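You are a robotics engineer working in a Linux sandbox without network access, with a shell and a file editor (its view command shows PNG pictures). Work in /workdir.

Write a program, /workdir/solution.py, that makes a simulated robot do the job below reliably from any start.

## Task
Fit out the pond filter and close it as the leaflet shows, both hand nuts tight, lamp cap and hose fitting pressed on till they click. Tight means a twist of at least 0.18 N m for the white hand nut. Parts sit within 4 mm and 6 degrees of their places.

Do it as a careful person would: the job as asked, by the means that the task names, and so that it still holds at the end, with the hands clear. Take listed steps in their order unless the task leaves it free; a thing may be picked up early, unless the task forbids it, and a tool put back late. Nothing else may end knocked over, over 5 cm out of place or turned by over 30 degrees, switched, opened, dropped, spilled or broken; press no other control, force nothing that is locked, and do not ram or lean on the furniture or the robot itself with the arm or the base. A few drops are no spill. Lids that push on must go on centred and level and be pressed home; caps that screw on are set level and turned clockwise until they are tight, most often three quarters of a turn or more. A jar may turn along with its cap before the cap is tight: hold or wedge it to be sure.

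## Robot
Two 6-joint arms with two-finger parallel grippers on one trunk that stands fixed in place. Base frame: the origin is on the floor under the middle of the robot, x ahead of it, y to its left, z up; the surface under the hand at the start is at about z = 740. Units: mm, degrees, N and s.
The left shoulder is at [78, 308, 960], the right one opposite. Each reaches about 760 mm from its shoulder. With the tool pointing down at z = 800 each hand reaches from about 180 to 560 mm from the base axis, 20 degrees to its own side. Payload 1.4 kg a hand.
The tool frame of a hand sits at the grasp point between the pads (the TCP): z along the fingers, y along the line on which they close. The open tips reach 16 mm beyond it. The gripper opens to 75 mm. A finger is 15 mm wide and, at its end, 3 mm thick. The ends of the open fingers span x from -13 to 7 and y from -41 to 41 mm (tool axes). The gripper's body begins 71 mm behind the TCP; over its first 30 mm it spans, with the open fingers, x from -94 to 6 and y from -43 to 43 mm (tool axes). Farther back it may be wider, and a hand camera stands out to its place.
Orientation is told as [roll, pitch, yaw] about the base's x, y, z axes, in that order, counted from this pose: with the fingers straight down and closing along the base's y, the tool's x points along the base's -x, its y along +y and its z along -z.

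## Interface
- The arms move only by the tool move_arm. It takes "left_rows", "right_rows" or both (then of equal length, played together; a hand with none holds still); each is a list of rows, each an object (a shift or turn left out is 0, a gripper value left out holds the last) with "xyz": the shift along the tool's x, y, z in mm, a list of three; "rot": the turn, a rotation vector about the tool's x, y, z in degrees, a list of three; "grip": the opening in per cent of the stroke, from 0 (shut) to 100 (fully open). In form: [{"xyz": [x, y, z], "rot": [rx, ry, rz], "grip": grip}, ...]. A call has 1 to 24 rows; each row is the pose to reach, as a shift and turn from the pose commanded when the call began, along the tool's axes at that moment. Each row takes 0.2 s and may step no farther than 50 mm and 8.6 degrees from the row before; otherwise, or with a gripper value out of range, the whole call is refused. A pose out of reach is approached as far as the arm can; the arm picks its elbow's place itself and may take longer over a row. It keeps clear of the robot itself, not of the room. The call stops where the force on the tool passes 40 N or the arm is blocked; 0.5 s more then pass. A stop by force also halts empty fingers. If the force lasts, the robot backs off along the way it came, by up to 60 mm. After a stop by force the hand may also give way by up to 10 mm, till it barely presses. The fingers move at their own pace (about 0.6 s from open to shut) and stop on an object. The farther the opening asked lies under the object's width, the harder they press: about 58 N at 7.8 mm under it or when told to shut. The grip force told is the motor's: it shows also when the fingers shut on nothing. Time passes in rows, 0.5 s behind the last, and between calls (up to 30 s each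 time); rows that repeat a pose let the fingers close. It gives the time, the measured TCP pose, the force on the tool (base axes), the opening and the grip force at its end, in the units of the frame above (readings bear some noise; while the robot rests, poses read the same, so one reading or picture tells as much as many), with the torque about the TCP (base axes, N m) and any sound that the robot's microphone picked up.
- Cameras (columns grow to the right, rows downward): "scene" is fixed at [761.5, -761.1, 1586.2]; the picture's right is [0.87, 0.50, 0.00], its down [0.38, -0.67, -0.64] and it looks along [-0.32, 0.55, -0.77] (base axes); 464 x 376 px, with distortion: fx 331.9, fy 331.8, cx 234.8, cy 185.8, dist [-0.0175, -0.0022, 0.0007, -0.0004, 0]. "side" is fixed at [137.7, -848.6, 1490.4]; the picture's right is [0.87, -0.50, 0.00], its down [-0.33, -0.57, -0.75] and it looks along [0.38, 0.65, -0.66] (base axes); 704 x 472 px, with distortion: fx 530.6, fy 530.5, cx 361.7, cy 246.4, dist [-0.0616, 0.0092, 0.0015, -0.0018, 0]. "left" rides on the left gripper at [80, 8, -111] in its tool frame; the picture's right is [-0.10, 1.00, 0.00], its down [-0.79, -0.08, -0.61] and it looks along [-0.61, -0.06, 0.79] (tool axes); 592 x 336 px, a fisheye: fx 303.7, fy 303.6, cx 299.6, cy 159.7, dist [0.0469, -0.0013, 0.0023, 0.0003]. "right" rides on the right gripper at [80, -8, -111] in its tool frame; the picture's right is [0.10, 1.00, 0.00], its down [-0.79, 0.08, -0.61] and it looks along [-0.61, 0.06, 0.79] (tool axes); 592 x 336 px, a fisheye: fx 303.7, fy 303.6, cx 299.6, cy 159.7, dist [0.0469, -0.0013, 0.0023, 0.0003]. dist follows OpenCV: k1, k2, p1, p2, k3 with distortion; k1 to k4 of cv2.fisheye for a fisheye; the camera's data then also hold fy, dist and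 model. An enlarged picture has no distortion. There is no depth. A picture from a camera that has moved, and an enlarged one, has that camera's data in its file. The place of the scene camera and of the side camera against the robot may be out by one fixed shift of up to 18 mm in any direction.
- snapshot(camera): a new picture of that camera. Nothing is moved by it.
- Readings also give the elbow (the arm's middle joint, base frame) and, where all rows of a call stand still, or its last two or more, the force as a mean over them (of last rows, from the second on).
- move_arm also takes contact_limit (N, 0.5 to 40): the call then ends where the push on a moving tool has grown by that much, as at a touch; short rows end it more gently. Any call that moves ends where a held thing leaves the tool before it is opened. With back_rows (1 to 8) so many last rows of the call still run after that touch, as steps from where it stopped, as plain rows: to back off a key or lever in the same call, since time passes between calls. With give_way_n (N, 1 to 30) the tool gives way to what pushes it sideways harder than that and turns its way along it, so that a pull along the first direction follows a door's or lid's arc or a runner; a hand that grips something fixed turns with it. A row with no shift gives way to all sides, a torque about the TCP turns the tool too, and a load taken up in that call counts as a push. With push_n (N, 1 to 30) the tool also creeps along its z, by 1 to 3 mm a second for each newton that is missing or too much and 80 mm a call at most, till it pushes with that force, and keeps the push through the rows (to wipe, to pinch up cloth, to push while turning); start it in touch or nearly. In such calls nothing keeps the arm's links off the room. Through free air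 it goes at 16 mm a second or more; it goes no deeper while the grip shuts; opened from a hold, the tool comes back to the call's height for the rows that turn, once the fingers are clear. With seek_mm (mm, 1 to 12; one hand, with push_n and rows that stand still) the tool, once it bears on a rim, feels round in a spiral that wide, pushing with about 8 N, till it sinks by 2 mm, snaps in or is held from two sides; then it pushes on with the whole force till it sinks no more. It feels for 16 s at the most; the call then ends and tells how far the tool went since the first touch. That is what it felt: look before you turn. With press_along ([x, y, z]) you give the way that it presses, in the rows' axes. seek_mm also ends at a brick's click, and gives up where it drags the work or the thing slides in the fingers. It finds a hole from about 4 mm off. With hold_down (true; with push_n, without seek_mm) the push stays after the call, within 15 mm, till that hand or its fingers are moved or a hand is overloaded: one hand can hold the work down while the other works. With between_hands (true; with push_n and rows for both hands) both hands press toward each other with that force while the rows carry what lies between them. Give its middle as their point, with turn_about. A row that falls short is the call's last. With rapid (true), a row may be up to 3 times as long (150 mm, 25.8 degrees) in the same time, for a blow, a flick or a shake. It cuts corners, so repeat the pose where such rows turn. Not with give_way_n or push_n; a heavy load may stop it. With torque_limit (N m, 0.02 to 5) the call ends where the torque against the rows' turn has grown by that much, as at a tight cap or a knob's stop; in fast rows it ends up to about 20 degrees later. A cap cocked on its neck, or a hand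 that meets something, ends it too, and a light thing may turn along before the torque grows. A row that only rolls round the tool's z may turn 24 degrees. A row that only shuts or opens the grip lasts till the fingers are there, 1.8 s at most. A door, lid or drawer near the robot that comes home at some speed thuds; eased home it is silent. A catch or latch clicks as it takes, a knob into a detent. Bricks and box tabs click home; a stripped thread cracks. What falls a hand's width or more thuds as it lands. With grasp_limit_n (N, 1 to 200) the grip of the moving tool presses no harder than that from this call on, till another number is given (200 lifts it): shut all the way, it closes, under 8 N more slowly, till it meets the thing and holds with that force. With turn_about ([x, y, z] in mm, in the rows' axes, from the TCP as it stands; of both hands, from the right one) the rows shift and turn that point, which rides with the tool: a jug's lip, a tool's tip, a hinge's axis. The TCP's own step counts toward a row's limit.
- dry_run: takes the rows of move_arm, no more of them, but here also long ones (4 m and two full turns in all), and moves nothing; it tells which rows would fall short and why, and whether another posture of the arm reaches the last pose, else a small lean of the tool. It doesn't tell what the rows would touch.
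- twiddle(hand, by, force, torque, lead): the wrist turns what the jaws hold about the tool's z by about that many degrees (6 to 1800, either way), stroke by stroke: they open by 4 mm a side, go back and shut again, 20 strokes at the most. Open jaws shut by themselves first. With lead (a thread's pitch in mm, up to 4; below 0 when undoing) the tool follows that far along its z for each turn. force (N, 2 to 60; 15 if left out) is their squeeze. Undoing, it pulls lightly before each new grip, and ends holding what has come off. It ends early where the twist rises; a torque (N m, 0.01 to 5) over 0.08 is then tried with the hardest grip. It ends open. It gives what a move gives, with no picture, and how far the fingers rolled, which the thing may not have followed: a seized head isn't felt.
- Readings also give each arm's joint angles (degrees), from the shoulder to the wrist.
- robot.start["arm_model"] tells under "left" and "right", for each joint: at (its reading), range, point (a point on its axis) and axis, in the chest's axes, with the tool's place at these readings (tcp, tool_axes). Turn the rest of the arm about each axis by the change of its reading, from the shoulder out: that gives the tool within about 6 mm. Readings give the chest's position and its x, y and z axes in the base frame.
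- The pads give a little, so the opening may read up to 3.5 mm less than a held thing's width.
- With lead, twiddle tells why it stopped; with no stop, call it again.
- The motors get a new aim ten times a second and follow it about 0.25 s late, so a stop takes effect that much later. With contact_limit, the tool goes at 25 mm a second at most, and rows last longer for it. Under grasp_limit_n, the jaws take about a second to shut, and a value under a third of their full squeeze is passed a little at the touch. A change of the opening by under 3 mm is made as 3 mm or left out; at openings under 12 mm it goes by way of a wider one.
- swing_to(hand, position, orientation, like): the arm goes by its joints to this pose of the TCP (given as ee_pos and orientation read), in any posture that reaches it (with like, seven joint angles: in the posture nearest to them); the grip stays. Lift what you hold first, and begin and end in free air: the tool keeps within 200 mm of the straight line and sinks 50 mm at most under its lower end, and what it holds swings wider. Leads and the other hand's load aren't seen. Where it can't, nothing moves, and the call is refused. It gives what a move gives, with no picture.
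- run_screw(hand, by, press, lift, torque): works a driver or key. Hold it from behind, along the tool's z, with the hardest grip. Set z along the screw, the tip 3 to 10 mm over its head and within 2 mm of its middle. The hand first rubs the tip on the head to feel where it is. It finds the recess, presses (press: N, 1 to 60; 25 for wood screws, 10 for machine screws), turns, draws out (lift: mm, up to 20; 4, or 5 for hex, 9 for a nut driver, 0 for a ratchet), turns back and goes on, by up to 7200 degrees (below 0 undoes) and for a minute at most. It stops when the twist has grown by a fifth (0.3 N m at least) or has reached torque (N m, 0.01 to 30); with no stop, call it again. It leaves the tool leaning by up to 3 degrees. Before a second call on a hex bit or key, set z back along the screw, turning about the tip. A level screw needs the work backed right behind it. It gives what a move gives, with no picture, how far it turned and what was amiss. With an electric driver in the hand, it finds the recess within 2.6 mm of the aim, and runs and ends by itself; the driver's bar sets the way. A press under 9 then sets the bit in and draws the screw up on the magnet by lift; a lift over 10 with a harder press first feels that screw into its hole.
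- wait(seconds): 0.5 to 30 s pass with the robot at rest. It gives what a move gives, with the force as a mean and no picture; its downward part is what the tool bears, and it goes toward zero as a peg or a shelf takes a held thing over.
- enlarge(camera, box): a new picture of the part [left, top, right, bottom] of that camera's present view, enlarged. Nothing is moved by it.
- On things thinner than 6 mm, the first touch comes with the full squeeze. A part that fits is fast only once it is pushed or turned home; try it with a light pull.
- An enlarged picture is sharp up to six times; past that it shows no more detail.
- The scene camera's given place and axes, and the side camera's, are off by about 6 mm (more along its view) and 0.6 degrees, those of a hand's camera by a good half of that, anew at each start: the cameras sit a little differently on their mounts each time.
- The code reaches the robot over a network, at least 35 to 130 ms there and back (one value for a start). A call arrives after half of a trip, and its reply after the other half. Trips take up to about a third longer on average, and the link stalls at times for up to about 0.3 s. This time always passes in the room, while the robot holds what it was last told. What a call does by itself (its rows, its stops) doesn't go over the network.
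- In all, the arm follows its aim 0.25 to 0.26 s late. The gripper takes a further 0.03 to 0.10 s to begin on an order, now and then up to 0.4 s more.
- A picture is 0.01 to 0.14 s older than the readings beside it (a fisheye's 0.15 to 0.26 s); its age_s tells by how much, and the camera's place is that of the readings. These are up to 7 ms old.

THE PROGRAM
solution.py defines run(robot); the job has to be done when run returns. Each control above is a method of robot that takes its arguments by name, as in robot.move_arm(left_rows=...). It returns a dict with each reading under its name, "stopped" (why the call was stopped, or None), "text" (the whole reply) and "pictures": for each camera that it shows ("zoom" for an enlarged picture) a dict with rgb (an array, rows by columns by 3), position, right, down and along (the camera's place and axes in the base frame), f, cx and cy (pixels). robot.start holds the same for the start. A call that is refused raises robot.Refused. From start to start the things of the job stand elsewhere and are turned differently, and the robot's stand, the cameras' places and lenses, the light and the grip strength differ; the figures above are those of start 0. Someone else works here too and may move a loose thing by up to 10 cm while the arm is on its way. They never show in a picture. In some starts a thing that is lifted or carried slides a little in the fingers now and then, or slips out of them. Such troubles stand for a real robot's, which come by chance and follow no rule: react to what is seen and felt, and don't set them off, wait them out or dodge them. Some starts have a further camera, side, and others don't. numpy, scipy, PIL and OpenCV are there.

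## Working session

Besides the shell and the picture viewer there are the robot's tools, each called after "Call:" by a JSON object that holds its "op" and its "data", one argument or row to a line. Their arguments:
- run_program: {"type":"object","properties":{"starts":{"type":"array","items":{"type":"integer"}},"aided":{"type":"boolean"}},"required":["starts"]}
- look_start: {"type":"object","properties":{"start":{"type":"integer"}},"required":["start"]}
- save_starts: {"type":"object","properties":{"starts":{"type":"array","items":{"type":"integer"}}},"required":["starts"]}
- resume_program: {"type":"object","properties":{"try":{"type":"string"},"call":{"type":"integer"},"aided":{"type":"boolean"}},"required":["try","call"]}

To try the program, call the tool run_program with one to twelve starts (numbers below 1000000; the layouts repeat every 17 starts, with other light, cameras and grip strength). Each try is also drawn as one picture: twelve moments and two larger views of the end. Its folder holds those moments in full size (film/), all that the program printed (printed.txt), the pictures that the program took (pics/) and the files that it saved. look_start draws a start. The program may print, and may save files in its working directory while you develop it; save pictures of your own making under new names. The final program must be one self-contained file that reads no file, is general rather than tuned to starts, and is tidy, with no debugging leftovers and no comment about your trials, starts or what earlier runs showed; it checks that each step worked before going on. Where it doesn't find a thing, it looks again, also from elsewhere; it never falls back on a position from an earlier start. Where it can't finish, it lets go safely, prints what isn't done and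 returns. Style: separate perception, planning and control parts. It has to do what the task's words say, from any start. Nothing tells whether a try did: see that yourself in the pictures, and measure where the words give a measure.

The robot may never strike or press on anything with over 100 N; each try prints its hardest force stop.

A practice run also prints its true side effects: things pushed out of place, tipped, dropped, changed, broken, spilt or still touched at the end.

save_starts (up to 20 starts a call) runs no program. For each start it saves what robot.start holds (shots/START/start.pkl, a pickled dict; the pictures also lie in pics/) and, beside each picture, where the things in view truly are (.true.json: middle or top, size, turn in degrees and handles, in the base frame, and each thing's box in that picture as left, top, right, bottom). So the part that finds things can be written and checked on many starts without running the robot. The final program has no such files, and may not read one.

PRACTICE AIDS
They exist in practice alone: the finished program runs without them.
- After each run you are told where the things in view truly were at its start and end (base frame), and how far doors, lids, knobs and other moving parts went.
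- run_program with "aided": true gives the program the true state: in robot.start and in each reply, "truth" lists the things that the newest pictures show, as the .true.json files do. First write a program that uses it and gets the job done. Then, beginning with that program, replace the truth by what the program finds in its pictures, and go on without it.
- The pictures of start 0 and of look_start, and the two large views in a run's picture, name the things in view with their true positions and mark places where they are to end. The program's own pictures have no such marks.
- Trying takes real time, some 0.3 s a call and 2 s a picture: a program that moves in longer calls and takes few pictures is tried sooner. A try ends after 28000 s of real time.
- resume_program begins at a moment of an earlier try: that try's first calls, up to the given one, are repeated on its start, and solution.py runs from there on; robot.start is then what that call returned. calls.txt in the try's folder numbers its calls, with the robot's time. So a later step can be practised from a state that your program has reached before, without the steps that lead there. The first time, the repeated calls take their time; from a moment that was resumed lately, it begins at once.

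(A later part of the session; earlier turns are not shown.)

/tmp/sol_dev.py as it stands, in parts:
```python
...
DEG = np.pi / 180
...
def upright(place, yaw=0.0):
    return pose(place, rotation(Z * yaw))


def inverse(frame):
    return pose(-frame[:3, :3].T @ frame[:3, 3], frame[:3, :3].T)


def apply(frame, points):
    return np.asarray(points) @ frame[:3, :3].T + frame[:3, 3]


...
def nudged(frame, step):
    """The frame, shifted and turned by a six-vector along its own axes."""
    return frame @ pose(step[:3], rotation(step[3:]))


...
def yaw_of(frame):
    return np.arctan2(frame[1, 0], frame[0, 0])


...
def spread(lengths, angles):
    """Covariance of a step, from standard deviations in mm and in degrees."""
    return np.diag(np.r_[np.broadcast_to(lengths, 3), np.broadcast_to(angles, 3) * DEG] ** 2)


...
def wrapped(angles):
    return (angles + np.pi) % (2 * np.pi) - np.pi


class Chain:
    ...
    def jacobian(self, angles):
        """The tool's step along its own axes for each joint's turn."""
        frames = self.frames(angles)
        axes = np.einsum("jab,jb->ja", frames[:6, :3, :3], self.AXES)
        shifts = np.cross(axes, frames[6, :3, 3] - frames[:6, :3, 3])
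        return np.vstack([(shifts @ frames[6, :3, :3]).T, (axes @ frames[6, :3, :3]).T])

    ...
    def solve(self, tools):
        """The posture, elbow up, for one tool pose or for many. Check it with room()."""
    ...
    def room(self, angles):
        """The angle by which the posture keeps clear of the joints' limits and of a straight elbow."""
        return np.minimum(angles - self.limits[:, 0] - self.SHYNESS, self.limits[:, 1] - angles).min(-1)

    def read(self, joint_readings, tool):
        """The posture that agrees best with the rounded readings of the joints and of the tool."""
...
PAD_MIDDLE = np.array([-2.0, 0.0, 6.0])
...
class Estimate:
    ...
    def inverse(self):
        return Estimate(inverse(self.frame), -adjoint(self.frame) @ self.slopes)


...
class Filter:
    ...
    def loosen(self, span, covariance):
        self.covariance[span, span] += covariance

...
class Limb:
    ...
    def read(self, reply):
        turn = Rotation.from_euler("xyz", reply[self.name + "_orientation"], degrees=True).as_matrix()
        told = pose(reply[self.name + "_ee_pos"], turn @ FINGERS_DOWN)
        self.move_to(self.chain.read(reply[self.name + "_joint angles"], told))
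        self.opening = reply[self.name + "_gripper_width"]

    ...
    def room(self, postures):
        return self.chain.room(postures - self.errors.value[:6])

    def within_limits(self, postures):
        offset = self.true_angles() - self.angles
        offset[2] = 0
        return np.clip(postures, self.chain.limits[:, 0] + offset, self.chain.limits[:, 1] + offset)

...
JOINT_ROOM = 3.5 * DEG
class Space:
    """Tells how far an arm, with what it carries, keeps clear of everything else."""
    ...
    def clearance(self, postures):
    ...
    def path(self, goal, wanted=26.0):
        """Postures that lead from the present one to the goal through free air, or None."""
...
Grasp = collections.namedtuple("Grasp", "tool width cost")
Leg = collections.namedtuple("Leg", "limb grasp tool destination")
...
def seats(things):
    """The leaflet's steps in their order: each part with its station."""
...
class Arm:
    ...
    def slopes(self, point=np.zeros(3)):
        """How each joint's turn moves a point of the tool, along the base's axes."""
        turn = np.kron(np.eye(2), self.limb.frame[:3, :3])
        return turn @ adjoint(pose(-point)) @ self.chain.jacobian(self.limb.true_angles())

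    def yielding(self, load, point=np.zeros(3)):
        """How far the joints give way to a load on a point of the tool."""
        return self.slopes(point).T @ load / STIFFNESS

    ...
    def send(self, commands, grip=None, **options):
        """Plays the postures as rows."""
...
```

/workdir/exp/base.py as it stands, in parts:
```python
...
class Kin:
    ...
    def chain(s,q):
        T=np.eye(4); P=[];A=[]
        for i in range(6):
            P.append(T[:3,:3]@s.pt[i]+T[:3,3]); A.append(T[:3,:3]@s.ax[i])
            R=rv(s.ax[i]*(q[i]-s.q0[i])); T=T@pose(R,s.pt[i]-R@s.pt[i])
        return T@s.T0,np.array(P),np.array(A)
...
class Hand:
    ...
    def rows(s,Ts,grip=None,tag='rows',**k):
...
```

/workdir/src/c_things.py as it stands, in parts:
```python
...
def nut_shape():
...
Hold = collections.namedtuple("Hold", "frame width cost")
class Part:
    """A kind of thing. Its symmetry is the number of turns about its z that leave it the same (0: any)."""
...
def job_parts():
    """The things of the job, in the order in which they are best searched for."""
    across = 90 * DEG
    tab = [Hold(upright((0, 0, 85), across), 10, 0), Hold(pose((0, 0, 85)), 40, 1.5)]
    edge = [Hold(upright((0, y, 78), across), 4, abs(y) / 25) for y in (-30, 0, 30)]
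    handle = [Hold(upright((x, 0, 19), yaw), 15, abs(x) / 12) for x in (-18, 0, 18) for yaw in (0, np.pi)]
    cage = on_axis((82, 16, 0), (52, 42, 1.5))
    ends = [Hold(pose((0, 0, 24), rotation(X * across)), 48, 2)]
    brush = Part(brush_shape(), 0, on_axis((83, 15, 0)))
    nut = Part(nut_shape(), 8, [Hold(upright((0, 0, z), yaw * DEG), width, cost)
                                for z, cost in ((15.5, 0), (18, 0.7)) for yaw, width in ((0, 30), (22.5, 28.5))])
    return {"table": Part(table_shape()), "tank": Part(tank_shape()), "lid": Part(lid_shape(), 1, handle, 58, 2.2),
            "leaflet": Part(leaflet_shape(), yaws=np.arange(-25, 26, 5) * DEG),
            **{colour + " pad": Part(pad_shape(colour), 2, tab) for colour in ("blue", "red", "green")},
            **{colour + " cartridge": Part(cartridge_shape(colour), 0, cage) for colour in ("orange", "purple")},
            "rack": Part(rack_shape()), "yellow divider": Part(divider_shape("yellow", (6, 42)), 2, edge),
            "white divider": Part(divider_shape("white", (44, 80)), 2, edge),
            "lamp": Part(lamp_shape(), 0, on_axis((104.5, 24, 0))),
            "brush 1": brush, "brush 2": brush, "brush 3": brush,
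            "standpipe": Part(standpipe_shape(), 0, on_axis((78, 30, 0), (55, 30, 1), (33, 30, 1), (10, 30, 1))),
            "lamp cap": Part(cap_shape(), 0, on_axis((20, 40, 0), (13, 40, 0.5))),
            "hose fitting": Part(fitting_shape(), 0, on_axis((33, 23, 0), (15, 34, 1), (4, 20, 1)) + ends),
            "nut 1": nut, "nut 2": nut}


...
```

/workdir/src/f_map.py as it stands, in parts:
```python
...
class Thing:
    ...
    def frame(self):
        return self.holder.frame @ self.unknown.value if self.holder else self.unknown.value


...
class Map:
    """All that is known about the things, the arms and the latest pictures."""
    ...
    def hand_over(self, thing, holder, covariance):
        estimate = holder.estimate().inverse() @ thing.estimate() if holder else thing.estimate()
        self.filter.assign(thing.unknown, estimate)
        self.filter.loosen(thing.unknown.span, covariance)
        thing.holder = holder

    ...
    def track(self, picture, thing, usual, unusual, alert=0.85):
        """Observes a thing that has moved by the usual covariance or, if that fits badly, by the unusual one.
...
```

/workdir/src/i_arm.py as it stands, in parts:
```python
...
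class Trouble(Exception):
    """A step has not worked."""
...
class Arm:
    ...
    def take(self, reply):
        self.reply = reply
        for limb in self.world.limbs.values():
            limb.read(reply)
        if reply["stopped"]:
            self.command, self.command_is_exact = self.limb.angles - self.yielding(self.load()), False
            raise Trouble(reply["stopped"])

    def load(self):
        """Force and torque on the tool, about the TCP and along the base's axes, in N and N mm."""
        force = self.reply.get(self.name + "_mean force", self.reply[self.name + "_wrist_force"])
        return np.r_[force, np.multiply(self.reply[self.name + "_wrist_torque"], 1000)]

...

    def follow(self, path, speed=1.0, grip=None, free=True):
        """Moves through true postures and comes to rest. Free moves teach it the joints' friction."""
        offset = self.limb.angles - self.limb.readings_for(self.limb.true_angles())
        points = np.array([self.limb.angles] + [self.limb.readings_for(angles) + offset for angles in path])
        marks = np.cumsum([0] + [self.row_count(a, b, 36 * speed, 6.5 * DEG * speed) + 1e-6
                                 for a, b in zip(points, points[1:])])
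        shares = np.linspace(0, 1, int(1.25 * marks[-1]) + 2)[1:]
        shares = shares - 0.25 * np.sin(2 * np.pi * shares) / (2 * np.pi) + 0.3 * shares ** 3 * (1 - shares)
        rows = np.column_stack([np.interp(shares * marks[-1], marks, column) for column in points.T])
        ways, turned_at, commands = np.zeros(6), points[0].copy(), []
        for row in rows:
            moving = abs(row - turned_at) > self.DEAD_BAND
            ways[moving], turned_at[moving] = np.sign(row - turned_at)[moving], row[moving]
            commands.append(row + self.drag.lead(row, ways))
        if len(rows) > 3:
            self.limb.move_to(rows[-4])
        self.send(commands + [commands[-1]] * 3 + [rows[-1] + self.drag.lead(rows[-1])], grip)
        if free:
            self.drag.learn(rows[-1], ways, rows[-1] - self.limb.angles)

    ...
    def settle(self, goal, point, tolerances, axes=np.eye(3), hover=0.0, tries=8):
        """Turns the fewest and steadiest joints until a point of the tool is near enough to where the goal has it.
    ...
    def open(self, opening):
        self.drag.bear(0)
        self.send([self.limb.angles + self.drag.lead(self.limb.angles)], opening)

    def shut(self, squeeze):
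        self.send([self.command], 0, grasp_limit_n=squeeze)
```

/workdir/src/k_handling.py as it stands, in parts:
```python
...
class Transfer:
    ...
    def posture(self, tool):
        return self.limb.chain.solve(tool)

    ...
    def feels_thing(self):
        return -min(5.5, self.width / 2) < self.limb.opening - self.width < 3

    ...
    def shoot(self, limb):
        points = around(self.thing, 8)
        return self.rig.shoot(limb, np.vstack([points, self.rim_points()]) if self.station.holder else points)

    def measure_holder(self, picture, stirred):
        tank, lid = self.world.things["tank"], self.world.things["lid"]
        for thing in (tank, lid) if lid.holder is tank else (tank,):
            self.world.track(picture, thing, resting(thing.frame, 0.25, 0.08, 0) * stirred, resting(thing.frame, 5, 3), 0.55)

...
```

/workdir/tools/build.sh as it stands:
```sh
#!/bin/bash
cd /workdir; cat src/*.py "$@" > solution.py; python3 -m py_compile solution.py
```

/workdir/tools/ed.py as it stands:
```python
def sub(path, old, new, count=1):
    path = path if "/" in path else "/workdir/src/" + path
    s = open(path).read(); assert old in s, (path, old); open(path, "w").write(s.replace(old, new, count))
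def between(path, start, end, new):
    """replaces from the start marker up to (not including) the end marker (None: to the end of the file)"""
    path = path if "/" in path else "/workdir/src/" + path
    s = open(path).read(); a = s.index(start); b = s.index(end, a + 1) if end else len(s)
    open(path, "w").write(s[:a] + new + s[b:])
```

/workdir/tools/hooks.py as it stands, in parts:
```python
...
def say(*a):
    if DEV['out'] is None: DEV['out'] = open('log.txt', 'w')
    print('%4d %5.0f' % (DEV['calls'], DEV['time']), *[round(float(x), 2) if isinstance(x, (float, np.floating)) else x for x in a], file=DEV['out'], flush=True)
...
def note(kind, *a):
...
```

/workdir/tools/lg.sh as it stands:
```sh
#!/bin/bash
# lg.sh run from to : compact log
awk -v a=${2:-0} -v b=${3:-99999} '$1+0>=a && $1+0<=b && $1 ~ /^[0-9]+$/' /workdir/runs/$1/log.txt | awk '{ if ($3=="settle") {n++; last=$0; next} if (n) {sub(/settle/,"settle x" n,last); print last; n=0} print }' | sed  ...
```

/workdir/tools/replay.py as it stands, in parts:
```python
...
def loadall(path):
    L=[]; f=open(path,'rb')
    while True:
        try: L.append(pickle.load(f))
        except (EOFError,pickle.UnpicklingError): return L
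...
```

Call:
{"op": "resume_program", "data": {
  "try": "021_start5",
  "call": 670,
  "aided": true
}}

```text
start 5: the program ran to its end; ended at 1431 s after 108 calls; force stops 0; side effects: pf nut1 is still touched; picture: runs/023_start5/film.png
truly, at the start (base frame, mm): filter tank middle [420.0, 50.0, 804.0], turned -90.0 degrees; yellow divider middle [233.0, 17.0, 792.0], turned -9.0 degrees; white divider middle [277.0, 10.0, 792.0], turned -9.0 degrees; grey standpipe middle [343.0, 283.0, 784.0], turned -109.0 degrees; orange cartridge middle [526.0, 537.0, 786.0], turned -107.0 degrees; purple cartridge middle [235.0, 265.0, 786.0], turned -137.0 degrees; blue filter pad middle [499.0, 343.0, 787.0], turned -59.0 degrees; red filter pad middle [561.0, 123.0, 787.0], turned -168.0 degrees; green filter pad middle [405.0, 513.0, 787.0], turned -88.0 degrees; black filter brush middle [609.0, 432.0, 786.0], turned -51.0 degrees; black filter brush middle [236.0, 390.0, 786.0], turned 140.0 degrees; black filter brush middle [390.0, 384.0, 786.0], turned -164.0 degrees; green filter lid middle [410.0, -222.0, 755.0], turned 0.0 degrees; ultraviolet lamp middle [237.0, -95.0, 801.0], turned -99.0 degrees; white hand nut middle [392.0, -347.0, 749.0], turned -115.0 degrees; white hand nut middle [637.0, -291.0, 749.0], turned -148.0 degrees
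truly, at the end (base frame, mm): filter tank middle [420.0, 51.0, 804.0], turned -90.0 degrees; yellow divider middle [420.0, 114.0, 792.0], turned 90.0 degrees; white divider middle [419.0, 9.0, 792.0], turned -90.0 degrees; grey standpipe middle [420.0, -33.0, 792.0], turned 160.0 degrees; green filter lid middle [419.0, 50.0, 863.0], turned -90.0 degrees; ultraviolet lamp middle [238.0, -95.0, 801.0], turned -99.0 degrees; white hand nut middle [392.0, -347.0, 749.0], turned -115.0 degrees; white hand nut middle [419.0, 193.0, 865.0], turned -61.0 degrees; purple lamp cap middle [470.0, -446.0, 756.0], turned 4.0 degrees; yellow hose fitting middle [240.0, -352.0, 755.0], turned 67.0 degrees; leaflet middle [726.0, 78.0, 873.0], turned -91.0 degrees; wooden parts stand middle [250.0, -14.0, 757.0], turned -99.0 degrees
done 12 calls 778 cpu 3
```

```bash
cd /workdir; tools/lg.sh 023_start5 622 9999 230
```

```text
 672 1129 start [414.2 186.9 884.5] [ 1.2 -0.3 -0.3 10. 70. 70. ] open 28.8 J6 82.3 [[[420.0, 192.0, 870.0], [30.0, 30.0, 19.0], -104.0, 0, [860.0, 879.0]]]
 677 1141 gripped [412.3 179.7 883.1] [ 1. -0.4 0.3 -40. 20. -10. ] open 29.4 J6 -83.2 [[[420.0, 192.0, 870.0], [30.0, 30.0, 19.0], -104.0, 0, [860.0, 879.0]]]
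 679 1154 end [ 3.4 -2.7 3.4 -120. -160. 110. ] [-0.2 -1.1 1.6 -1.2 1.2 2.3]
 681 1155 turned [415.1 188.7 882.4] [ -2.1 -0.1 0.3 -20. -210. -20. ] open 29.4 J6 81.8 [[[420.0, 192.0, 869.0], [30.0, 30.0, 19.0], 79.0, 0, [860.0, 879.0]]]
 686 1167 gripped [412.6 181.1 880.6] [ 3. -0.6 0.2 50. 120. -40. ] open 29.7 J6 -84.6 [[[420.0, 192.0, 869.0], [30.0, 30.0, 19.0], 79.0, 0, [860.0, 879.0]]]
 688 1179 end [ 3.6 -2.1 4.5 -100. -100. 90. ] [-0.2 -1. 1.5 -1.2 1.3 1.8]
 690 1180 turned [414.5 186.7 880.1] [ -1.8 0.2 -0.2 10. -150. -30. ] open 29.4 J6 81.6 [[[420.0, 192.0, 868.0], [30.0, 30.0, 19.0], -98.0, 0, [859.0, 878.0]]]
 695 1192 gripped [412.8 182.1 878.1] [ 1.8 0.1 0. -40. 10. -40. ] open 29.5 J6 -85.6 [[[420.0, 192.0, 868.0], [30.0, 30.0, 19.0], -98.0, 0, [859.0, 878.0]]]
 697 1205 end [ 4.7 -2.3 3.8 0. 80. 90. ] [-0.1 -0.6 1. -0.6 1.4 2. ]
 699 1206 turned [414.2 184.5 877.7] [ -2.5 0.5 0.1 20. -130. -70. ] open 29.1 J6 81.0 [[[420.0, 192.0, 868.0], [30.0, 30.0, 19.0], 88.0, 0, [858.0, 877.0]]]
 704 1218 gripped [413.2 184.4 875.4] [ -0.2 0.1 -0.2 -20. 30. -30. ] open 29.1 J6 -86.8 [[[420.0, 192.0, 868.0], [30.0, 30.0, 19.0], 87.0, 0, [858.0, 877.0]]]
 706 1231 end [ 4.2 -2. 3.9 -10. 0. 70. ] [-0.1 -0.5 1. -0.6 1.2 2.1]
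 708 1232 turned [413.8 183.1 875.4] [ -1.3 -0.6 1.2 20. -110. -70. ] open 28.4 J6 80.4 [[[420.0, 192.0, 867.0], [30.0, 30.0, 19.0], -85.0, 0, [858.0, 877.0]]]
 713 1243 gripped [413.6 186.4 873.6] [ -0.7 0.3 -0.6 -70. 0. -10. ] open 28.6 J6 -88.0 [[[420.0, 192.0, 867.0], [30.0, 30.0, 19.0], -85.0, 0, [858.0, 877.0]]]
 715 1255 end [ 2.9 -2.6 3.3 -40. -200. 70. ] [-0. -1. 1.4 -1. 1.1 2.4]
 717 1256 turned [413.3 180.5 873.3] [ -2.2 0.4 0.7 10. -180. -90. ] open 27.6 J6 79.5 [[[420.0, 192.0, 867.0], [30.0, 30.0, 19.0], 104.0, 0, [857.0, 876.0]]]
 722 1268 gripped [413.9 189.2 871.2] [ 1. 0.1 0. -40. 30. 20. ] open 27.6 J6 -89.3 [[[420.0, 192.0, 867.0], [30.0, 30.0, 19.0], 104.0, 0, [857.0, 876.0]]]
 724 1280 end [ 3.3 -2.9 3. -40. -220. 110. ] [-0.3 -0.8 1.2 -0.8 1.3 2.5]
 726 1281 turned [412.8 179. 870.9] [ -2. 0.3 -0.2 -10. -130. -90. ] open 27.6 J6 78.7 [[[420.0, 192.0, 866.0], [30.0, 30.0, 19.0], -75.0, 0, [857.0, 876.0]]]
 731 1294 gripped [419.9 203. 868.5] [ 1.2 1.5 -0.2 0. -40. 60. ] open 0.0 J6 -90.8 [[[420.0, 192.0, 866.0], [30.0, 30.0, 19.0], -65.0, 0, [857.0, 876.0]]]
 733 1306 end [ 6. -1.8 3.3 60. -80. 110. ] [-0.4 -0.6 1.1 2.6 -0.6 1.5]
 735 1307 turned [425.7 165.3 868.6] [ -0.8 0.9 0.4 80. -10. 0. ] open 0.0 J6 77.5 [[[420.0, 192.0, 866.0], [30.0, 30.0, 19.0], -66.0, 0, [857.0, 876.0]]]
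 740 1320 gripped [396.9 208.8 870.9] [ 2.7 -0.3 0. 0. -100. 50. ] open 0.0 J6 -92.3 [[[419.0, 192.0, 866.0], [30.0, 30.0, 19.0], 50.0, 0, [857.0, 876.0]]]
 742 1331 end [ 3.1 0.2 0.4 70. -110. 40. ] [-0.4 -0.5 1. 1.2 -1. 1.8]
 744 1332 turned [442. 164. 872.7] [ -0.9 0.3 -0.7 20. -60. -30. ] open 0.0 J6 76.8 [[[419.0, 192.0, 866.0], [30.0, 30.0, 19.0], 50.0, 0, [857.0, 876.0]]]
 749 1344 gripped [409. 193.3 876.4] [ 2.4 -1.7 -0.5 -60. -40. 10. ] open 27.9 J6 -94.5 [[[418.0, 193.0, 867.0], [30.0, 30.0, 19.0], 110.0, 0, [857.0, 876.0]]]
 751 1360 end [ 2.7 -1.4 4.2 0. -140. 120. ] [-0.2 -0.2 0.4 -1.5 0.9 2.7]
 753 1361 turned [412. 177.9 876.9] [ 1. 0.3 1.2 -40. -110. -40. ] open 27.9 J6 75.1 [[[418.0, 193.0, 866.0], [30.0, 30.0, 19.0], -68.0, 0, [857.0, 876.0]]]
 758 1373 gripped [411.8 193.2 875.1] [ 1. -0.3 -0.2 20. 80. 10. ] open 27.7 J6 -96.5 [[[418.0, 193.0, 866.0], [30.0, 30.0, 19.0], -69.0, 0, [857.0, 876.0]]]
 760 1387 end [ 0.8 0.7 0.8 -10. -260. 130. ] [-0.2 -0. -0.1 -0.4 0.7 2.4]
 762 1388 turned [411.8 176.7 875.2] [ -0.5 -0.6 0.8 -30. -180. -20. ] open 27.7 J6 74.3 [[[418.0, 193.0, 865.0], [30.0, 30.0, 19.0], 113.0, 0, [856.0, 875.0]]]
 767 1400 gripped [412.5 194.6 872.9] [ 1.1 -0.2 0.2 30. 130. 20. ] open 27.7 J6 -97.6 [[[419.0, 193.0, 865.0], [30.0, 30.0, 19.0], 112.0, 0, [856.0, 875.0]]]
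 769 1414 end [ -2.4 0.7 -0.5 30. -290. 120. ] [-0.1 0.2 -0.5 0.2 0.5 2.5]
 771 1415 turned [412. 175.2 872.8] [ -3.4 0.4 0.6 -50. -270. -30. ] open 27.6 J6 73.5 [[[419.0, 193.0, 865.0], [30.0, 30.0, 19.0], -66.0, 0, [855.0, 874.0]]]
 776 1427 gripped [412.9 197.9 871.1] [ 1. 0.3 -0. -90. -50. 0. ] open 24.2 J6 -99.0 [[[419.0, 193.0, 865.0], [30.0, 30.0, 19.0], -57.0, 0, [855.0, 874.0]]]
 777 1431 reply stopped in row 6 (left hand): the held thing left the tool; the commanded pose is now the measured one ['stopped in row 6 (left hand): the held thing left the tool; the commanded pose is now the measured one']
 777 1431 stop stopped in row 6 (left hand): the held thing left the tool; the commanded pose is now the measured one [ -0.1 1. 0.9 -10. 50. -20. ]
 778 1431 turned [418.4 204.8 872.3] [ -0.1 1. 0.9 -10. 50. -20. ] open 0.0 J6 -75.9 [[[419.0, 193.0, 865.0], [30.0, 30.0, 19.0], -61.0, 0, [855.0, 874.0]]]
```

```bash
cd /workdir; python - <<'E'
import sys; sys.path.insert(0,'tools')
from ed import *
sub('i_arm.py','def follow(self, path, speed=1.0, grip=None, free=True):','def follow(self, path, speed=1.0, grip=None, free=True, **options):')
sub('i_arm.py','self.drag.lead(rows[-1])], grip)','self.drag.lead(rows[-1])], grip, **options)')
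sub('c_things.py','''    nut = Part(nut_shape(), 8, [Hold(upright((0, 0, z), yaw * DEG), width, cost)
                                for z, cost in ((15.5, 0), (18, 0.7)) for yaw, width in ((0, 30), (22.5, 28.5))])''','''    nut = Part(nut_shape(), 8, [Hold(upright((0, 0, z), yaw * DEG), 30, cost + yaw / 30)
                                for z, cost in ((15.5, 0), (18, 0.7)) for yaw in (0, 22.5)])''')
E
cat > src/k_screwing.py <<'E'


class Screwing(Transfer):
    """One hand sets a nut on its stud and turns it tight, stroke by stroke about the stud's axis."""

    PITCH = 1.25

    def tool(self, yaw, sink=0.0):
        """The pose in which the hand holds the nut on its stud, turned clockwise by yaw."""
        return self.station.frame @ upright((0, 0, self.height - sink), -yaw) @ self.stance

    @property
    def yaw(self):
        turn = inverse(self.station.frame) @ self.limb.frame @ inverse(self.stance)
        return self.middle + wrapped(-yaw_of(turn) - self.middle)

    def plan_strokes(self):
        """Finds the widest swing that the arm can make from its present grip."""
        self.stance = self.twin @ inverse(self.thing.unknown.value)
        yaws = np.arange(-240, 241, 5) * DEG
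        tools = np.array([self.tool(yaw) for yaw in yaws])
        postures = self.posture(tools)
        space = Space(self.world, self.limb, self.opening, [self.thing], loaded=False, alone=True)
        good = (self.limb.room(postures) > JOINT_ROOM) & (space.clearance(postures) > 3) | (abs(yaws) < DEG)
        runs = np.cumsum(~good)
        self.ends = yaws[good & (runs == runs[len(yaws) // 2])][[0, -1]]
        self.middle = self.ends.mean()
        self.ends = np.clip(self.ends, self.middle - 90 * DEG, self.middle + 90 * DEG)
        return postures[abs(yaws - self.middle) <= np.ptp(self.ends) / 2 + DEG][::3]

    def swing(self, end, speed, sink=0.0, **options):
        start = self.yaw
        yaws = np.linspace(start, end, int(abs(end - start) / (5 * DEG)) + 2)[1:]
        lead = self.PITCH / (2 * np.pi) * (end > start)
        tools = np.array([self.tool(yaw, sink + lead * (yaw - start)) for yaw in yaws])
        self.arm.follow(self.limb.within_limits(self.posture(tools)), speed, free=False, **options)

    def stroke(self, end, speed, limit):
        """Turns the nut. Tells whether the twist rose by the limit before the end."""
        start = self.yaw
        try:
            self.swing(end, speed, 1.0, torque_limit=limit)
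            stiff = False
        except Trouble as trouble:
            if "torque" not in str(trouble):
                raise
            stiff = True
        turn, thing = self.yaw - start, self.thing
        thing.unknown.value = thing.unknown.value @ upright((0, 0, -self.PITCH * turn / (2 * np.pi)), -turn)
        self.world.filter.loosen(thing.unknown.span, spread((0, 0, 0.25), (0, 0, 2)))
        note("stroke", turn / DEG, stiff, self.height, self.arm.load().round(1))
        return stiff

    def look(self):
        for limb in filter(None, (self.limb, self.watcher)):
            picture = self.shoot(limb)
            self.measure_holder(picture, limb is self.limb)
            self.world.track(picture, self.thing, spread(0.1, 0.1), spread((0.5, 0.5, 2), (1, 1, 12)))

    def grip_anew(self, yaw):
        self.arm.open(self.opening)
        self.swing(yaw, 1.0)
        self.look()
        self.arm.settle(self.tool(yaw), PAD_MIDDLE, np.r_[1.3, 1.3, 1.5, 2 * DEG, 2 * DEG, 4 * DEG])
        self.arm.shut(self.thing.part.squeeze)
        note("shut", self.limb.opening, self.height)
        if not self.feels_thing():
            raise Trouble(f"the fingers missed the {self.thing.name}")
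E
cat > exp/s4.py <<'E'
limb = job.world.limbs['left']; arm = job.rig.arms[limb]; thing = job.things['nut 1']; seat = job.seats['nut 1']
t = Screwing(job.rig, thing, Leg(limb, Grasp(None, 30, 0), limb.frame, seat))
t.twin = upright((0, 0, 0), yaw_of(inverse(seat.frame) @ thing.frame))
arm.take(robot.wait(seconds=0.5))
t.plan_strokes(); say('ends', t.ends / DEG, t.yaw / DEG)
job.world.hand_over(thing, seat.holder, spread(0.3, 0.3))
def tell(tag):
    r = robot.enlarge(camera='left', box=[220, 60, 380, 220])
    tr = [x for x in r.get('truth', []) if 'nut' in x['name'] and x['centre'][2] > 800]
    say(tag, arm.load().round(1), [list(x.values())[1:] for x in tr][:1])
for k in range(16):
    t.grip_anew(t.ends[0])
    stiff = t.stroke(t.ends[1], 0.6, 0.12); tell('after')
    if stiff: break
E
tools/build.sh tools/hooks.py
```

```text
(no output)
```

Call:
{"op": "resume_program", "data": {
  "try": "021_start5",
  "call": 670,
  "aided": true
}}

```text
start 5: the program ran to its end; ended at 1146 s after 10 calls; force stops 0; side effects: pf nut1 is still touched; picture: runs/024_start5/film.png
truly, at the start (base frame, mm): filter tank middle [420.0, 50.0, 804.0], turned -90.0 degrees; yellow divider middle [233.0, 17.0, 792.0], turned -9.0 degrees; white divider middle [277.0, 10.0, 792.0], turned -9.0 degrees; grey standpipe middle [343.0, 283.0, 784.0], turned -109.0 degrees; orange cartridge middle [526.0, 537.0, 786.0], turned -107.0 degrees; purple cartridge middle [235.0, 265.0, 786.0], turned -137.0 degrees; blue filter pad middle [499.0, 343.0, 787.0], turned -59.0 degrees; red filter pad middle [561.0, 123.0, 787.0], turned -168.0 degrees; green filter pad middle [405.0, 513.0, 787.0], turned -88.0 degrees; black filter brush middle [609.0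, 432.0, 786.0], turned -51.0 degrees; black filter brush middle [236.0, 390.0, 786.0], turned 140.0 degrees; black filter brush middle [390.0, 384.0, 786.0], turned -164.0 degrees; green filter lid middle [410.0, -222.0, 755.0], turned 0.0 degrees; ultraviolet lamp middle [237.0, -95.0, 801.0], turned -99.0 degrees; white hand nut middle [392.0, -347.0, 749.0], turned -115.0 degrees; white hand nut middle [637.0, -291.0, 749.0], turned -148.0 degrees
truly, at the end (base frame, mm): filter tank middle [420.0, 50.0, 804.0], turned -90.0 degrees; yellow divider middle [421.0, 114.0, 792.0], turned 90.0 degrees; white divider middle [419.0, 8.0, 792.0], turned -90.0 degrees; grey standpipe middle [419.0, -34.0, 792.0], turned 159.0 degrees; green filter lid middle [419.0, 49.0, 863.0], turned -90.0 degrees; ultraviolet lamp middle [238.0, -95.0, 801.0], turned -99.0 degrees; white hand nut middle [392.0, -347.0, 749.0], turned -115.0 degrees; white hand nut middle [420.0, 192.0, 870.0], turned -109.0 degrees; purple lamp cap middle [470.0, -446.0, 756.0], turned 4.0 degrees; yellow hose fitting middle [240.0, -352.0, 755.0], turned 67.0 degrees; wooden parts stand middle [250.0, -14.0, 757.0], turned -99.0 degrees; leaflet middle [726.0, 78.0, 873.0], turned -91.0 degrees
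done 12 calls 680 cpu 1
```

```bash
cd /workdir; tools/lg.sh 024_start5 622 9999 230 | grep -v -E "track . (tank|lid)"
```

```text
 671 1129 ends [-180. -0.] -0.33
 675 1139 track l nut 1 sup 0.97 mer 0.97 n 129 [-0.9 -0.6 0.4] [-0. -0.1 0.1]
 677 1143 settle x3 [-0.1 0.4 0.9 -0.1 0.1 0.4]
 678 1144 shut 28.8 8.98
 679 1146 reply stopped in row 4 (left hand): the torque grew by the amount asked; the commanded pose is now the measured one ['stopped in row 4 (left hand): the torque grew by the amount asked; the commanded pose is now the measu
 679 1146 stroke 5.66 True 8.96 [ 2.5 -0.2 0.8 -130. -320. -80. ]
 680 1146 after [ 2.5 -0.2 0.8 -130. -320. -80. ] [[[420.0, 192.0, 870.0], [30.0, 30.0, 19.0], -109.0, 0, [860.0, 879.0]]]
```

```bash
cd /workdir; python - <<'E'
import sys; sys.path.insert(0,'tools')
from ed import *
between('/workdir/exp/s4.py','for k in range(16)',None,'''for k in range(16):
    t.grip_anew(t.ends[0])
    stiff = t.stroke(t.ends[1], 0.6, 0.35); tell('after')
    if stiff and t.height < 4: break
''')
E
tools/build.sh tools/hooks.py
```

```text
(no output)
```

Call:
{"op": "resume_program", "data": {
  "try": "021_start5",
  "call": 670,
  "aided": true
}}

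```text
start 5: the program ran to its end; ended at 1469 s after 118 calls; force stops 0; side effects: pf nut1 is still touched; picture: runs/025_start5/film.png
truly, at the start (base frame, mm): filter tank middle [420.0, 50.0, 804.0], turned -90.0 degrees; yellow divider middle [233.0, 17.0, 792.0], turned -9.0 degrees; white divider middle [277.0, 10.0, 792.0], turned -9.0 degrees; grey standpipe middle [343.0, 283.0, 784.0], turned -109.0 degrees; orange cartridge middle [526.0, 537.0, 786.0], turned -107.0 degrees; purple cartridge middle [235.0, 265.0, 786.0], turned -137.0 degrees; blue filter pad middle [499.0, 343.0, 787.0], turned -59.0 degrees; red filter pad middle [561.0, 123.0, 787.0], turned -168.0 degrees; green filter pad middle [405.0, 513.0, 787.0], turned -88.0 degrees; black filter brush middle [609.0, 432.0, 786.0], turned -51.0 degrees; black filter brush middle [236.0, 390.0, 786.0], turned 140.0 degrees; black filter brush middle [390.0, 384.0, 786.0], turned -164.0 degrees; green filter lid middle [410.0, -222.0, 755.0], turned 0.0 degrees; ultraviolet lamp middle [237.0, -95.0, 801.0], turned -99.0 degrees; white hand nut middle [392.0, -347.0, 749.0], turned -115.0 degrees; white hand nut middle [637.0, -291.0, 749.0], turned -148.0 degrees
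truly, at the end (base frame, mm): filter tank middle [420.0, 50.0, 804.0], turned -90.0 degrees; yellow divider middle [421.0, 114.0, 792.0], turned 90.0 degrees; white divider middle [419.0, 9.0, 792.0], turned -90.0 degrees; grey standpipe middle [419.0, -34.0, 792.0], turned 159.0 degrees; green filter lid middle [421.0, 50.0, 863.0], turned -90.0 degrees; ultraviolet lamp middle [238.0, -95.0, 801.0], turned -99.0 degrees; white hand nut middle [392.0, -347.0, 749.0], turned -115.0 degrees; white hand nut middle [420.0, 192.0, 862.0], turned -42.0 degrees; purple lamp cap middle [470.0, -446.0, 756.0], turned 4.0 degrees; yellow hose fitting middle [240.0, -352.0, 755.0], turned 67.0 degrees; wooden parts stand middle [250.0, -14.0, 757.0], turned -99.0 degrees; leaflet middle [726.0, 78.0, 873.0], turned -91.0 degrees
done 12 calls 788 cpu 7
```

```bash
cd /workdir; tools/lg.sh 025_start5 622 9999 150 | grep -v -E "track . (tank|lid)"
```

```text
 671 1129 ends [-180. -0.] -0.33
 675 1139 track l nut 1 sup 0.97 mer 0.97 n 129 [-0.9 -0.6 0.4] [-0. -0.1 0.1]
 677 1143 settle x3 [-0.2 0.4 0.6 -0.1 0.1 0.4]
 678 1144 shut 28.8 8.98
 681 1159 stroke 178.09 False 8.36 [ 0.3 -0.4 -0.3 -30. -40. 60. ]
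 682 1159 after [ 0.3 -0.4 -0.3 -30. -40. 60. ] [[[420.0, 192.0, 869.0], [30.0, 30.0, 19.0], 79.0, 0, [860.0, 879.0]]]
 686 1170 track l nut 1 sup 0.95 mer 0.95 n 130 [0.2 0.2 0.2] [ 0. -0. 0.7]
 688 1173 settle x3 [ 0.2 0.7 0.9 -0.1 0.1 0.4]
 689 1174 shut 28.8 8.51
 692 1189 stroke 178.32 False 7.89 [ -0.9 0.7 0.9 -20. -60. 30. ]
 693 1189 after [ -0.9 0.7 0.9 -20. -60. 30. ] [[[420.0, 192.0, 868.0], [30.0, 30.0, 19.0], -98.0, 0, [859.0, 878.0]]]
 697 1199 track l nut 1 sup 0.96 mer 0.96 n 128 [-0.1 -0.1 0.2] [-0. 0. 1.3]
 697 1199 settle x1 [-0.8 0.9 -0.1 0.1 0.1 -0. ]
 698 1201 shut 28.8 8.0
 701 1215 stroke 179.76 False 7.37 [ 1.9 -1.6 1.2 -80. -200. 0. ]
 702 1215 after [ 1.9 -1.6 1.2 -80. -200. 0. ] [[[420.0, 192.0, 868.0], [30.0, 30.0, 19.0], 85.0, 0, [858.0, 877.0]]]
 706 1226 track l nut 1 sup 0.98 mer 0.98 n 128 [0. 0.2 0. ] [0. 0. 2.1]
 706 1226 settle x1 [-0.7 0.3 0.1 0.1 0. 0. ]
 707 1227 shut 28.6 7.42
 710 1243 stroke 179.52 False 6.79 [ 0.9 -0.3 0.7 -40. -30. -10. ]
 711 1243 after [ 0.9 -0.3 0.7 -40. -30. -10. ] [[[420.0, 192.0, 867.0], [30.0, 30.0, 19.0], -92.0, 0, [858.0, 877.0]]]
 715 1254 track l nut 1 sup 0.97 mer 0.97 n 127 [-0. -0.1 0. ] [ 0. -0. 3.3]
 715 1254 settle x1 [-0.6 0.2 0.2 0.1 0. 0.1]
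 716 1255 shut 28.1 6.81
 719 1270 stroke 179.48 False 6.19 [ 0.6 0.3 0.1 -10. 100. 20. ]
 720 1270 after [ 0.6 0.3 0.1 -10. 100. 20. ] [[[420.0, 192.0, 867.0], [30.0, 30.0, 19.0], 97.0, 0, [857.0, 876.0]]]
 724 1280 track l nut 1 sup 0.96 mer 0.96 n 126 [0.1 0. 0.2] [ 0. -0. 7.9]
 724 1280 settle x1 [-0.7 0.9 0. 0.2 0.2 0. ]
 725 1282 shut 27.0 6.27
 728 1298 stroke 179.33 False 5.65 [ 0.9 0.3 -0.3 -40. 70. 0. ]
 729 1298 after [ 0.9 0.3 -0.3 -40. 70. 0. ] [[[420.0, 192.0, 866.0], [30.0, 30.0, 19.0], -82.0, 0, [857.0, 876.0]]]
 733 1308 track l nut 1 sup 0.96 mer 0.96 n 125 [-0. -0.1 0.1] [ 0. -0.1 1.2]
 734 1310 settle x2 [ 0. -0.2 0.6 -0. 0.1 0.4]
 735 1312 shut 27.2 5.73
 738 1326 stroke 177.98 False 5.11 [ -0.6 0.9 0.5 -40. -40. 30. ]
 739 1326 after [ -0.6 0.9 0.5 -40. -40. 30. ] [[[421.0, 192.0, 865.0], [30.0, 30.0, 19.0], 99.0, 0, [856.0, 875.0]]]
 743 1337 track l nut 1 sup 0.95 mer 0.95 n 127 [0. 0.1 0. ] [-0. 0. -1.1]
 744 1339 settle x2 [ 0. -0. 0.4 -0.1 0.1 0.4]
 745 1340 shut 27.2 5.15
 748 1354 stroke 177.48 False 4.54 [ 1.2 -0.8 1. -120. -190. 20. ]
 749 1354 after [ 1.2 -0.8 1. -120. -190. 20. ] [[[420.0, 192.0, 865.0], [30.0, 30.0, 19.0], -80.0, 0, [855.0, 874.0]]]
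 753 1364 track l nut 1 sup 0.95 mer 0.95 n 129 [-0. -0.1 -0. ] [ 0.1 0. -1.5]
 754 1366 settle x2 [-0.1 -0.1 -0.4 0.1 0.2 0.4]
 755 1368 shut 27.0 4.53
 758 1385 stroke 177.87 False 3.91 [ 0.8 -0.2 0.6 20. 20. 30. ]
 759 1385 after [ 0.8 -0.2 0.6 20. 20. 30. ] [[[420.0, 192.0, 864.0], [30.0, 30.0, 19.0], 99.0, 0, [855.0, 874.0]]]
 763 1396 track l nut 1 sup 0.96 mer 0.96 n 128 [ 0. 0. -0.] [-0. 0. -3.3]
 764 1398 settle x2 [0.4 0.9 0.8 0.1 0. 0.7]
 765 1399 shut 27.2 3.9
 768 1414 stroke 176.58 False 3.29 [ 1.6 -0.5 -0.1 -170. -260. 50. ]
 769 1414 after [ 1.6 -0.5 -0.1 -170. -260. 50. ] [[[420.0, 192.0, 864.0], [30.0, 30.0, 19.0], -79.0, 0, [854.0, 873.0]]]
 773 1424 track l nut 1 sup 0.95 mer 0.95 n 126 [-0.3 0.7 -0.1] [-0. 0. -1.7]
 774 1426 settle x2 [-0.2 0. 0.3 -0.1 0.1 0.6]
 775 1428 shut 27.3 3.23
 778 1444 stroke 176.99 False 2.62 [ -0.5 -1. -0.9 80. 120. 50. ]
 779 1444 after [ -0.5 -1. -0.9 80. 120. 50. ] [[[420.0, 192.0, 863.0], [30.0, 30.0, 19.0], 99.0, 0, [853.0, 872.0]]]
 783 1454 track l nut 1 sup 0.95 mer 0.95 n 127 [ 0.2 -0.1 -0. ] [-0.1 0. -4. ]
 784 1456 settle x2 [0.3 0. 0.5 0.1 0. 0.6]
 785 1457 shut 27.2 2.6
 787 1469 reply stopped in row 19 (left hand): the torque grew by the amount asked; the commanded pose is now the measured one ['stopped in row 19 (le
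 787 1469 stroke 139.07 True 2.12 [ -1.6 0. -0.1 -20. -340. -20. ]
 788 1469 after [ -1.6 0. -0.1 -20. -340. -20. ] [[[420.0, 192.0, 862.0], [30.0, 30.0, 19.0], -42.0, 0, [853.0, 872.0]]]
```

```bash
cd /workdir; cat > exp/s5.py <<'E'
limb = job.world.limbs['left']; arm = job.rig.arms[limb]; thing = job.things['nut 1']; seat = job.seats['nut 1']
def tell(tag):
    r = robot.enlarge(camera='left', box=[220, 60, 380, 220])
    tr = [x for x in r.get('truth', []) if ('nut' in x['name'] or 'tank' in x['name']) and x['centre'][2] > 800]
    say(tag, arm.load().round(1), 'yaw %.1f' % (yaw_of(limb.frame) / DEG), 'open', limb.opening, [(x['centre'], x['yaw']) for x in tr])
arm.take(robot.wait(seconds=0.5)); tell('start')
point = apply(inverse(limb.frame), thing.frame[:3, 3] + 12 * Z)
ways = np.sign(np.linalg.solve(arm.slopes(point), np.r_[0, 0, 0, 0, 0, -1.0]))
say(np.linalg.solve(arm.slopes(point), np.r_[0, 0, 0, 0, 0, -1.0]).round(2) * 10)
ways = np.clip(np.linalg.solve(arm.slopes(point), np.r_[0, 0, 0, 0, 0, -1.0]) * 3, -1, 1)
for torque in [100, 200, 200, 300, 300, 300, 400, 400, 400, 500, 500, 600, 600, 700, 700, 800, 800, 900, 1000, 1100, 1200, 1300]:
    give = arm.yielding(np.r_[0, 0, 0, 0, 0, -torque], point)
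    command = limb.angles + give + arm.drag.lead(limb.angles, ways)
    arm.send(list(np.linspace(arm.command, command, 4)[1:]) + [command] * 3); tell(torque)
E
echo '{"script":"/workdir/exp/s5.py","state":"/workdir/runs/025_start5/state_788.pkl"}' > dev.json; tools/build.sh tools/hooks.py
```

```text
(no output)
```

Call:
{"op": "resume_program", "data": {
  "try": "025_start5",
  "call": 788,
  "aided": true
}}

```text
start 5: the program ran to its end; ended at 1513 s after 46 calls; force stops 0; side effects: pf nut1 is still touched; picture: runs/026_start5/film.png
truly, at the start (base frame, mm): filter tank middle [420.0, 50.0, 804.0], turned -90.0 degrees; yellow divider middle [233.0, 17.0, 792.0], turned -9.0 degrees; white divider middle [277.0, 10.0, 792.0], turned -9.0 degrees; grey standpipe middle [343.0, 283.0, 784.0], turned -109.0 degrees; orange cartridge middle [526.0, 537.0, 786.0], turned -107.0 degrees; purple cartridge middle [235.0, 265.0, 786.0], turned -137.0 degrees; blue filter pad middle [499.0, 343.0, 787.0], turned -59.0 degrees; red filter pad middle [561.0, 123.0, 787.0], turned -168.0 degrees; green filter pad middle [405.0, 513.0, 787.0], turned -88.0 degrees; black filter brush middle [609.0, 432.0, 786.0], turned -51.0 degrees; black filter brush middle [236.0, 390.0, 786.0], turned 140.0 degrees; black filter brush middle [390.0, 384.0, 786.0], turned -164.0 degrees; green filter lid middle [410.0, -222.0, 755.0], turned 0.0 degrees; ultraviolet lamp middle [237.0, -95.0, 801.0], turned -99.0 degrees; white hand nut middle [392.0, -347.0, 749.0], turned -115.0 degrees; white hand nut middle [637.0, -291.0, 749.0], turned -148.0 degrees
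truly, at the end (base frame, mm): filter tank middle [421.0, 51.0, 804.0], turned -91.0 degrees; yellow divider middle [423.0, 114.0, 792.0], turned 89.0 degrees; white divider middle [420.0, 9.0, 792.0], turned -91.0 degrees; grey standpipe middle [420.0, -34.0, 792.0], turned 158.0 degrees; green filter lid middle [422.0, 50.0, 863.0], turned -91.0 degrees; ultraviolet lamp middle [238.0, -95.0, 801.0], turned -99.0 degrees; white hand nut middle [392.0, -347.0, 749.0], turned -115.0 degrees; white hand nut middle [423.0, 193.0, 862.0], turned -55.0 degrees; purple lamp cap middle [470.0, -446.0, 756.0], turned 4.0 degrees; yellow hose fitting middle [240.0, -352.0, 755.0], turned 67.0 degrees; wooden parts stand middle [250.0, -14.0, 757.0], turned -99.0 degrees; leaflet middle [726.0, 78.0, 873.0], turned -91.0 degrees
done 12 calls 834 cpu 2
```

```bash
cd /workdir; tools/lg.sh 026_start5 622 9999 190
```

```text
 790 1470 start [ -1. 0.4 0.4 0. -340. 50. ] yaw 113.1 open 27.2 [([420.0, 50.0, 804.0], -90.0), ([420.0, 192.0, 862.0], -42.0)]
 790 1470 [-0.9 -1.3 2. -0.9 0.3 9.1]
 792 1472 100 [ 2.6 -1.1 -0.1 40. 0. 190. ] yaw 113.0 open 27.2 [([420.0, 50.0, 804.0], -90.0), ([420.0, 192.0, 862.0], -42.0)]
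 794 1474 200 [ 2.9 -0.2 -1.2 -70. 80. 230. ] yaw 112.9 open 27.2 [([420.0, 50.0, 804.0], -90.0), ([420.0, 192.0, 862.0], -42.0)]
 796 1476 200 [ 3.1 -0.4 -1.3 -20. 120. 200. ] yaw 112.8 open 27.2 [([420.0, 50.0, 804.0], -90.0), ([420.0, 192.0, 862.0], -42.0)]
 798 1478 300 [ 2.5 0. -1.6 -20. -40. 250. ] yaw 112.7 open 27.2 [([420.0, 50.0, 804.0], -90.0), ([420.0, 192.0, 862.0], -42.0)]
 800 1480 300 [ 2.8 -0.7 -1.2 0. -30. 270. ] yaw 112.6 open 27.2 [([420.0, 50.0, 804.0], -90.0), ([420.0, 192.0, 862.0], -42.0)]
 802 1482 300 [ 2.5 -0.7 -0.9 -10. -20. 270. ] yaw 112.5 open 27.2 [([420.0, 50.0, 804.0], -90.0), ([420.0, 192.0, 862.0], -42.0)]
 804 1484 400 [ 2.2 -0.7 -1.2 0. -130. 240. ] yaw 112.2 open 27.2 [([420.0, 50.0, 804.0], -90.0), ([420.0, 192.0, 862.0], -42.0)]
 806 1486 400 [ 2.4 -0.8 -1.1 10. -230. 290. ] yaw 111.9 open 27.2 [([420.0, 50.0, 804.0], -90.0), ([420.0, 192.0, 862.0], -43.0)]
 808 1488 400 [ 2.1 -0.9 -1.1 30. -40. 340. ] yaw 111.7 open 27.2 [([420.0, 50.0, 804.0], -90.0), ([420.0, 192.0, 862.0], -43.0)]
 810 1489 500 [ 1.4 -0.7 -1.4 30. -140. 400. ] yaw 111.3 open 27.2 [([420.0, 50.0, 804.0], -90.0), ([420.0, 192.0, 862.0], -43.0)]
 812 1491 500 [ 1. 0. -1.4 -50. -90. 310. ] yaw 110.9 open 27.2 [([420.0, 50.0, 804.0], -90.0), ([421.0, 192.0, 862.0], -44.0)]
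 814 1493 600 [ 1. -0.3 -1.7 0. -230. 410. ] yaw 110.4 open 27.2 [([420.0, 50.0, 804.0], -90.0), ([421.0, 192.0, 862.0], -44.0)]
 816 1495 600 [ 1.7 -1.2 -1.2 10. -450. 420. ] yaw 109.9 open 27.2 [([420.0, 50.0, 804.0], -90.0), ([421.0, 192.0, 862.0], -45.0)]
 818 1497 700 [ 1.4 -0.8 -1.3 -10. -470. 420. ] yaw 109.2 open 27.2 [([420.0, 50.0, 804.0], -90.0), ([421.0, 192.0, 862.0], -45.0)]
 820 1499 700 [ 0.7 -0.3 -1.3 -40. -350. 460. ] yaw 108.7 open 27.2 [([420.0, 50.0, 804.0], -90.0), ([421.0, 192.0, 862.0], -46.0)]
 822 1501 800 [ 0.3 -0.9 -1.4 -20. -510. 490. ] yaw 107.9 open 27.2 [([420.0, 50.0, 804.0], -90.0), ([421.0, 192.0, 862.0], -46.0)]
 824 1503 800 [ 1.5 -0.7 -0.4 -60. -510. 510. ] yaw 107.1 open 27.2 [([420.0, 50.0, 804.0], -90.0), ([421.0, 192.0, 862.0], -47.0)]
 826 1505 900 [ 1.4 -0.4 -0.6 -170. -420. 590. ] yaw 106.1 open 27.2 [([420.0, 50.0, 804.0], -90.0), ([421.0, 192.0, 862.0], -48.0)]
 828 1507 1000 [ 1.1 -0.3 -0.4 -120. -440. 580. ] yaw 104.8 open 27.2 [([421.0, 50.0, 804.0], -90.0), ([421.0, 192.0, 862.0], -49.0)]
 830 1509 1100 [ 0.7 0.2 -0.9 -140. -420. 600. ] yaw 103.1 open 27.2 [([421.0, 50.0, 804.0], -90.0), ([422.0, 192.0, 862.0], -51.0)]
 832 1511 1200 [ 0.8 0.4 -1.6 0. -320. 680. ] yaw 100.8 open 27.3 [([421.0, 51.0, 804.0], -91.0), ([423.0, 193.0, 862.0], -53.0)]
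 834 1513 1300 [ 2. -0.6 -0.9 -30. -360. 670. ] yaw 97.8 open 27.4 [([421.0, 51.0, 804.0], -91.0), ([423.0, 193.0, 862.0], -55.0)]
```

```bash
cd /workdir; cat > exp/t21.py <<'E'
import sys; sys.path[:0]=['/workdir/tools']
from replay import *
def series(run,name):
    L=loadall('/workdir/runs/'+run+'/replies.pkl'); s=pickle.load(open(sorted(glob.glob('/workdir/runs/'+run+'/state_*.pkl'))[0],'rb'))
    W=Map(s['start'],job_parts()); l=W.limbs[name]; cmd=None; out=[]
    for m,k,r in L[1:]:
        if name+'_ee_pos' not in r or m=='enlarge': continue
        l.read(r)
        if cmd is None or r['stopped']: cmd=l.chain.tool(l.angles); out.append(None); continue
        if name+'_rows' in k:
            row=k[name+'_rows'][-1]; cmd=nudged(cmd,np.r_[row['xyz'],np.array(row['rot'])*DEG])
        w=np.r_[r.get(name+'_mean force',r[name+'_wrist_force']),np.array(r[name+'_wrist_torque'])*1000]
        J=np.kron(np.eye(2),l.chain.tool(l.angles)[:3,:3])@l.chain.jacobian(l.angles)
        out.append(np.r_[(l.chain.solve(cmd)-l.angles)/DEG,-J.T@w/1000])
    return np.array([o for o in out if o is not None])
A=series('026_start5','left'); print(A[::2])
for j in range(6): print(j,np.polyfit(A[:,j]*DEG,A[:,6+j],1))
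E
python exp/t21.py
```

```text
[[-0.21 -0.99  0.45 -0.01  0.14  1.   -0.08  0.17  0.8   0.66 -0.02  0.1 ]
 [-0.36 -1.04  0.43 -0.    0.19  1.58 -0.4  -0.33  0.52  0.66 -0.02  0.08]
 [-0.44 -1.03  0.41  0.06  0.23  2.1  -0.34 -0.15  0.65  0.76 -0.04  0.16]
 [-0.49 -1.03  0.44 -0.02  0.21  2.57 -0.22 -0.12  0.57  0.72 -0.03  0.16]
 [-0.5  -1.04  0.43  0.    0.23  2.62 -0.26 -0.18  0.48  0.61  0.    0.27]
 [-0.55 -1.04  0.42 -0.02  0.25  3.05 -0.44 -0.32  0.09  0.38 -0.    0.27]
 [-0.64 -1.04  0.43 -0.01  0.24  3.47 -0.19  0.14  0.77  0.94 -0.06  0.37]
 [-0.7  -1.02  0.41 -0.01  0.29  4.   -0.44 -0.06  0.31  0.57 -0.04  0.44]
 [-0.73 -1.04  0.42  0.02  0.32  4.34 -0.42  0.49  0.91  0.9  -0.1   0.47]
 [-0.86 -1.07  0.4   0.02  0.32  5.04 -0.6   0.4   0.71  0.74 -0.06  0.54]
 [-0.99 -1.    0.39 -0.12  0.35  5.14 -0.92 -0.22  0.13  0.47 -0.15  0.65]]
0 [36.95 -0.02]
1 [58.91  1.04]
2 [-37.88   0.81]
3 [19.87  0.69]
4 [-8.25 -0.01]
5 [ 7.79 -0.11]
```

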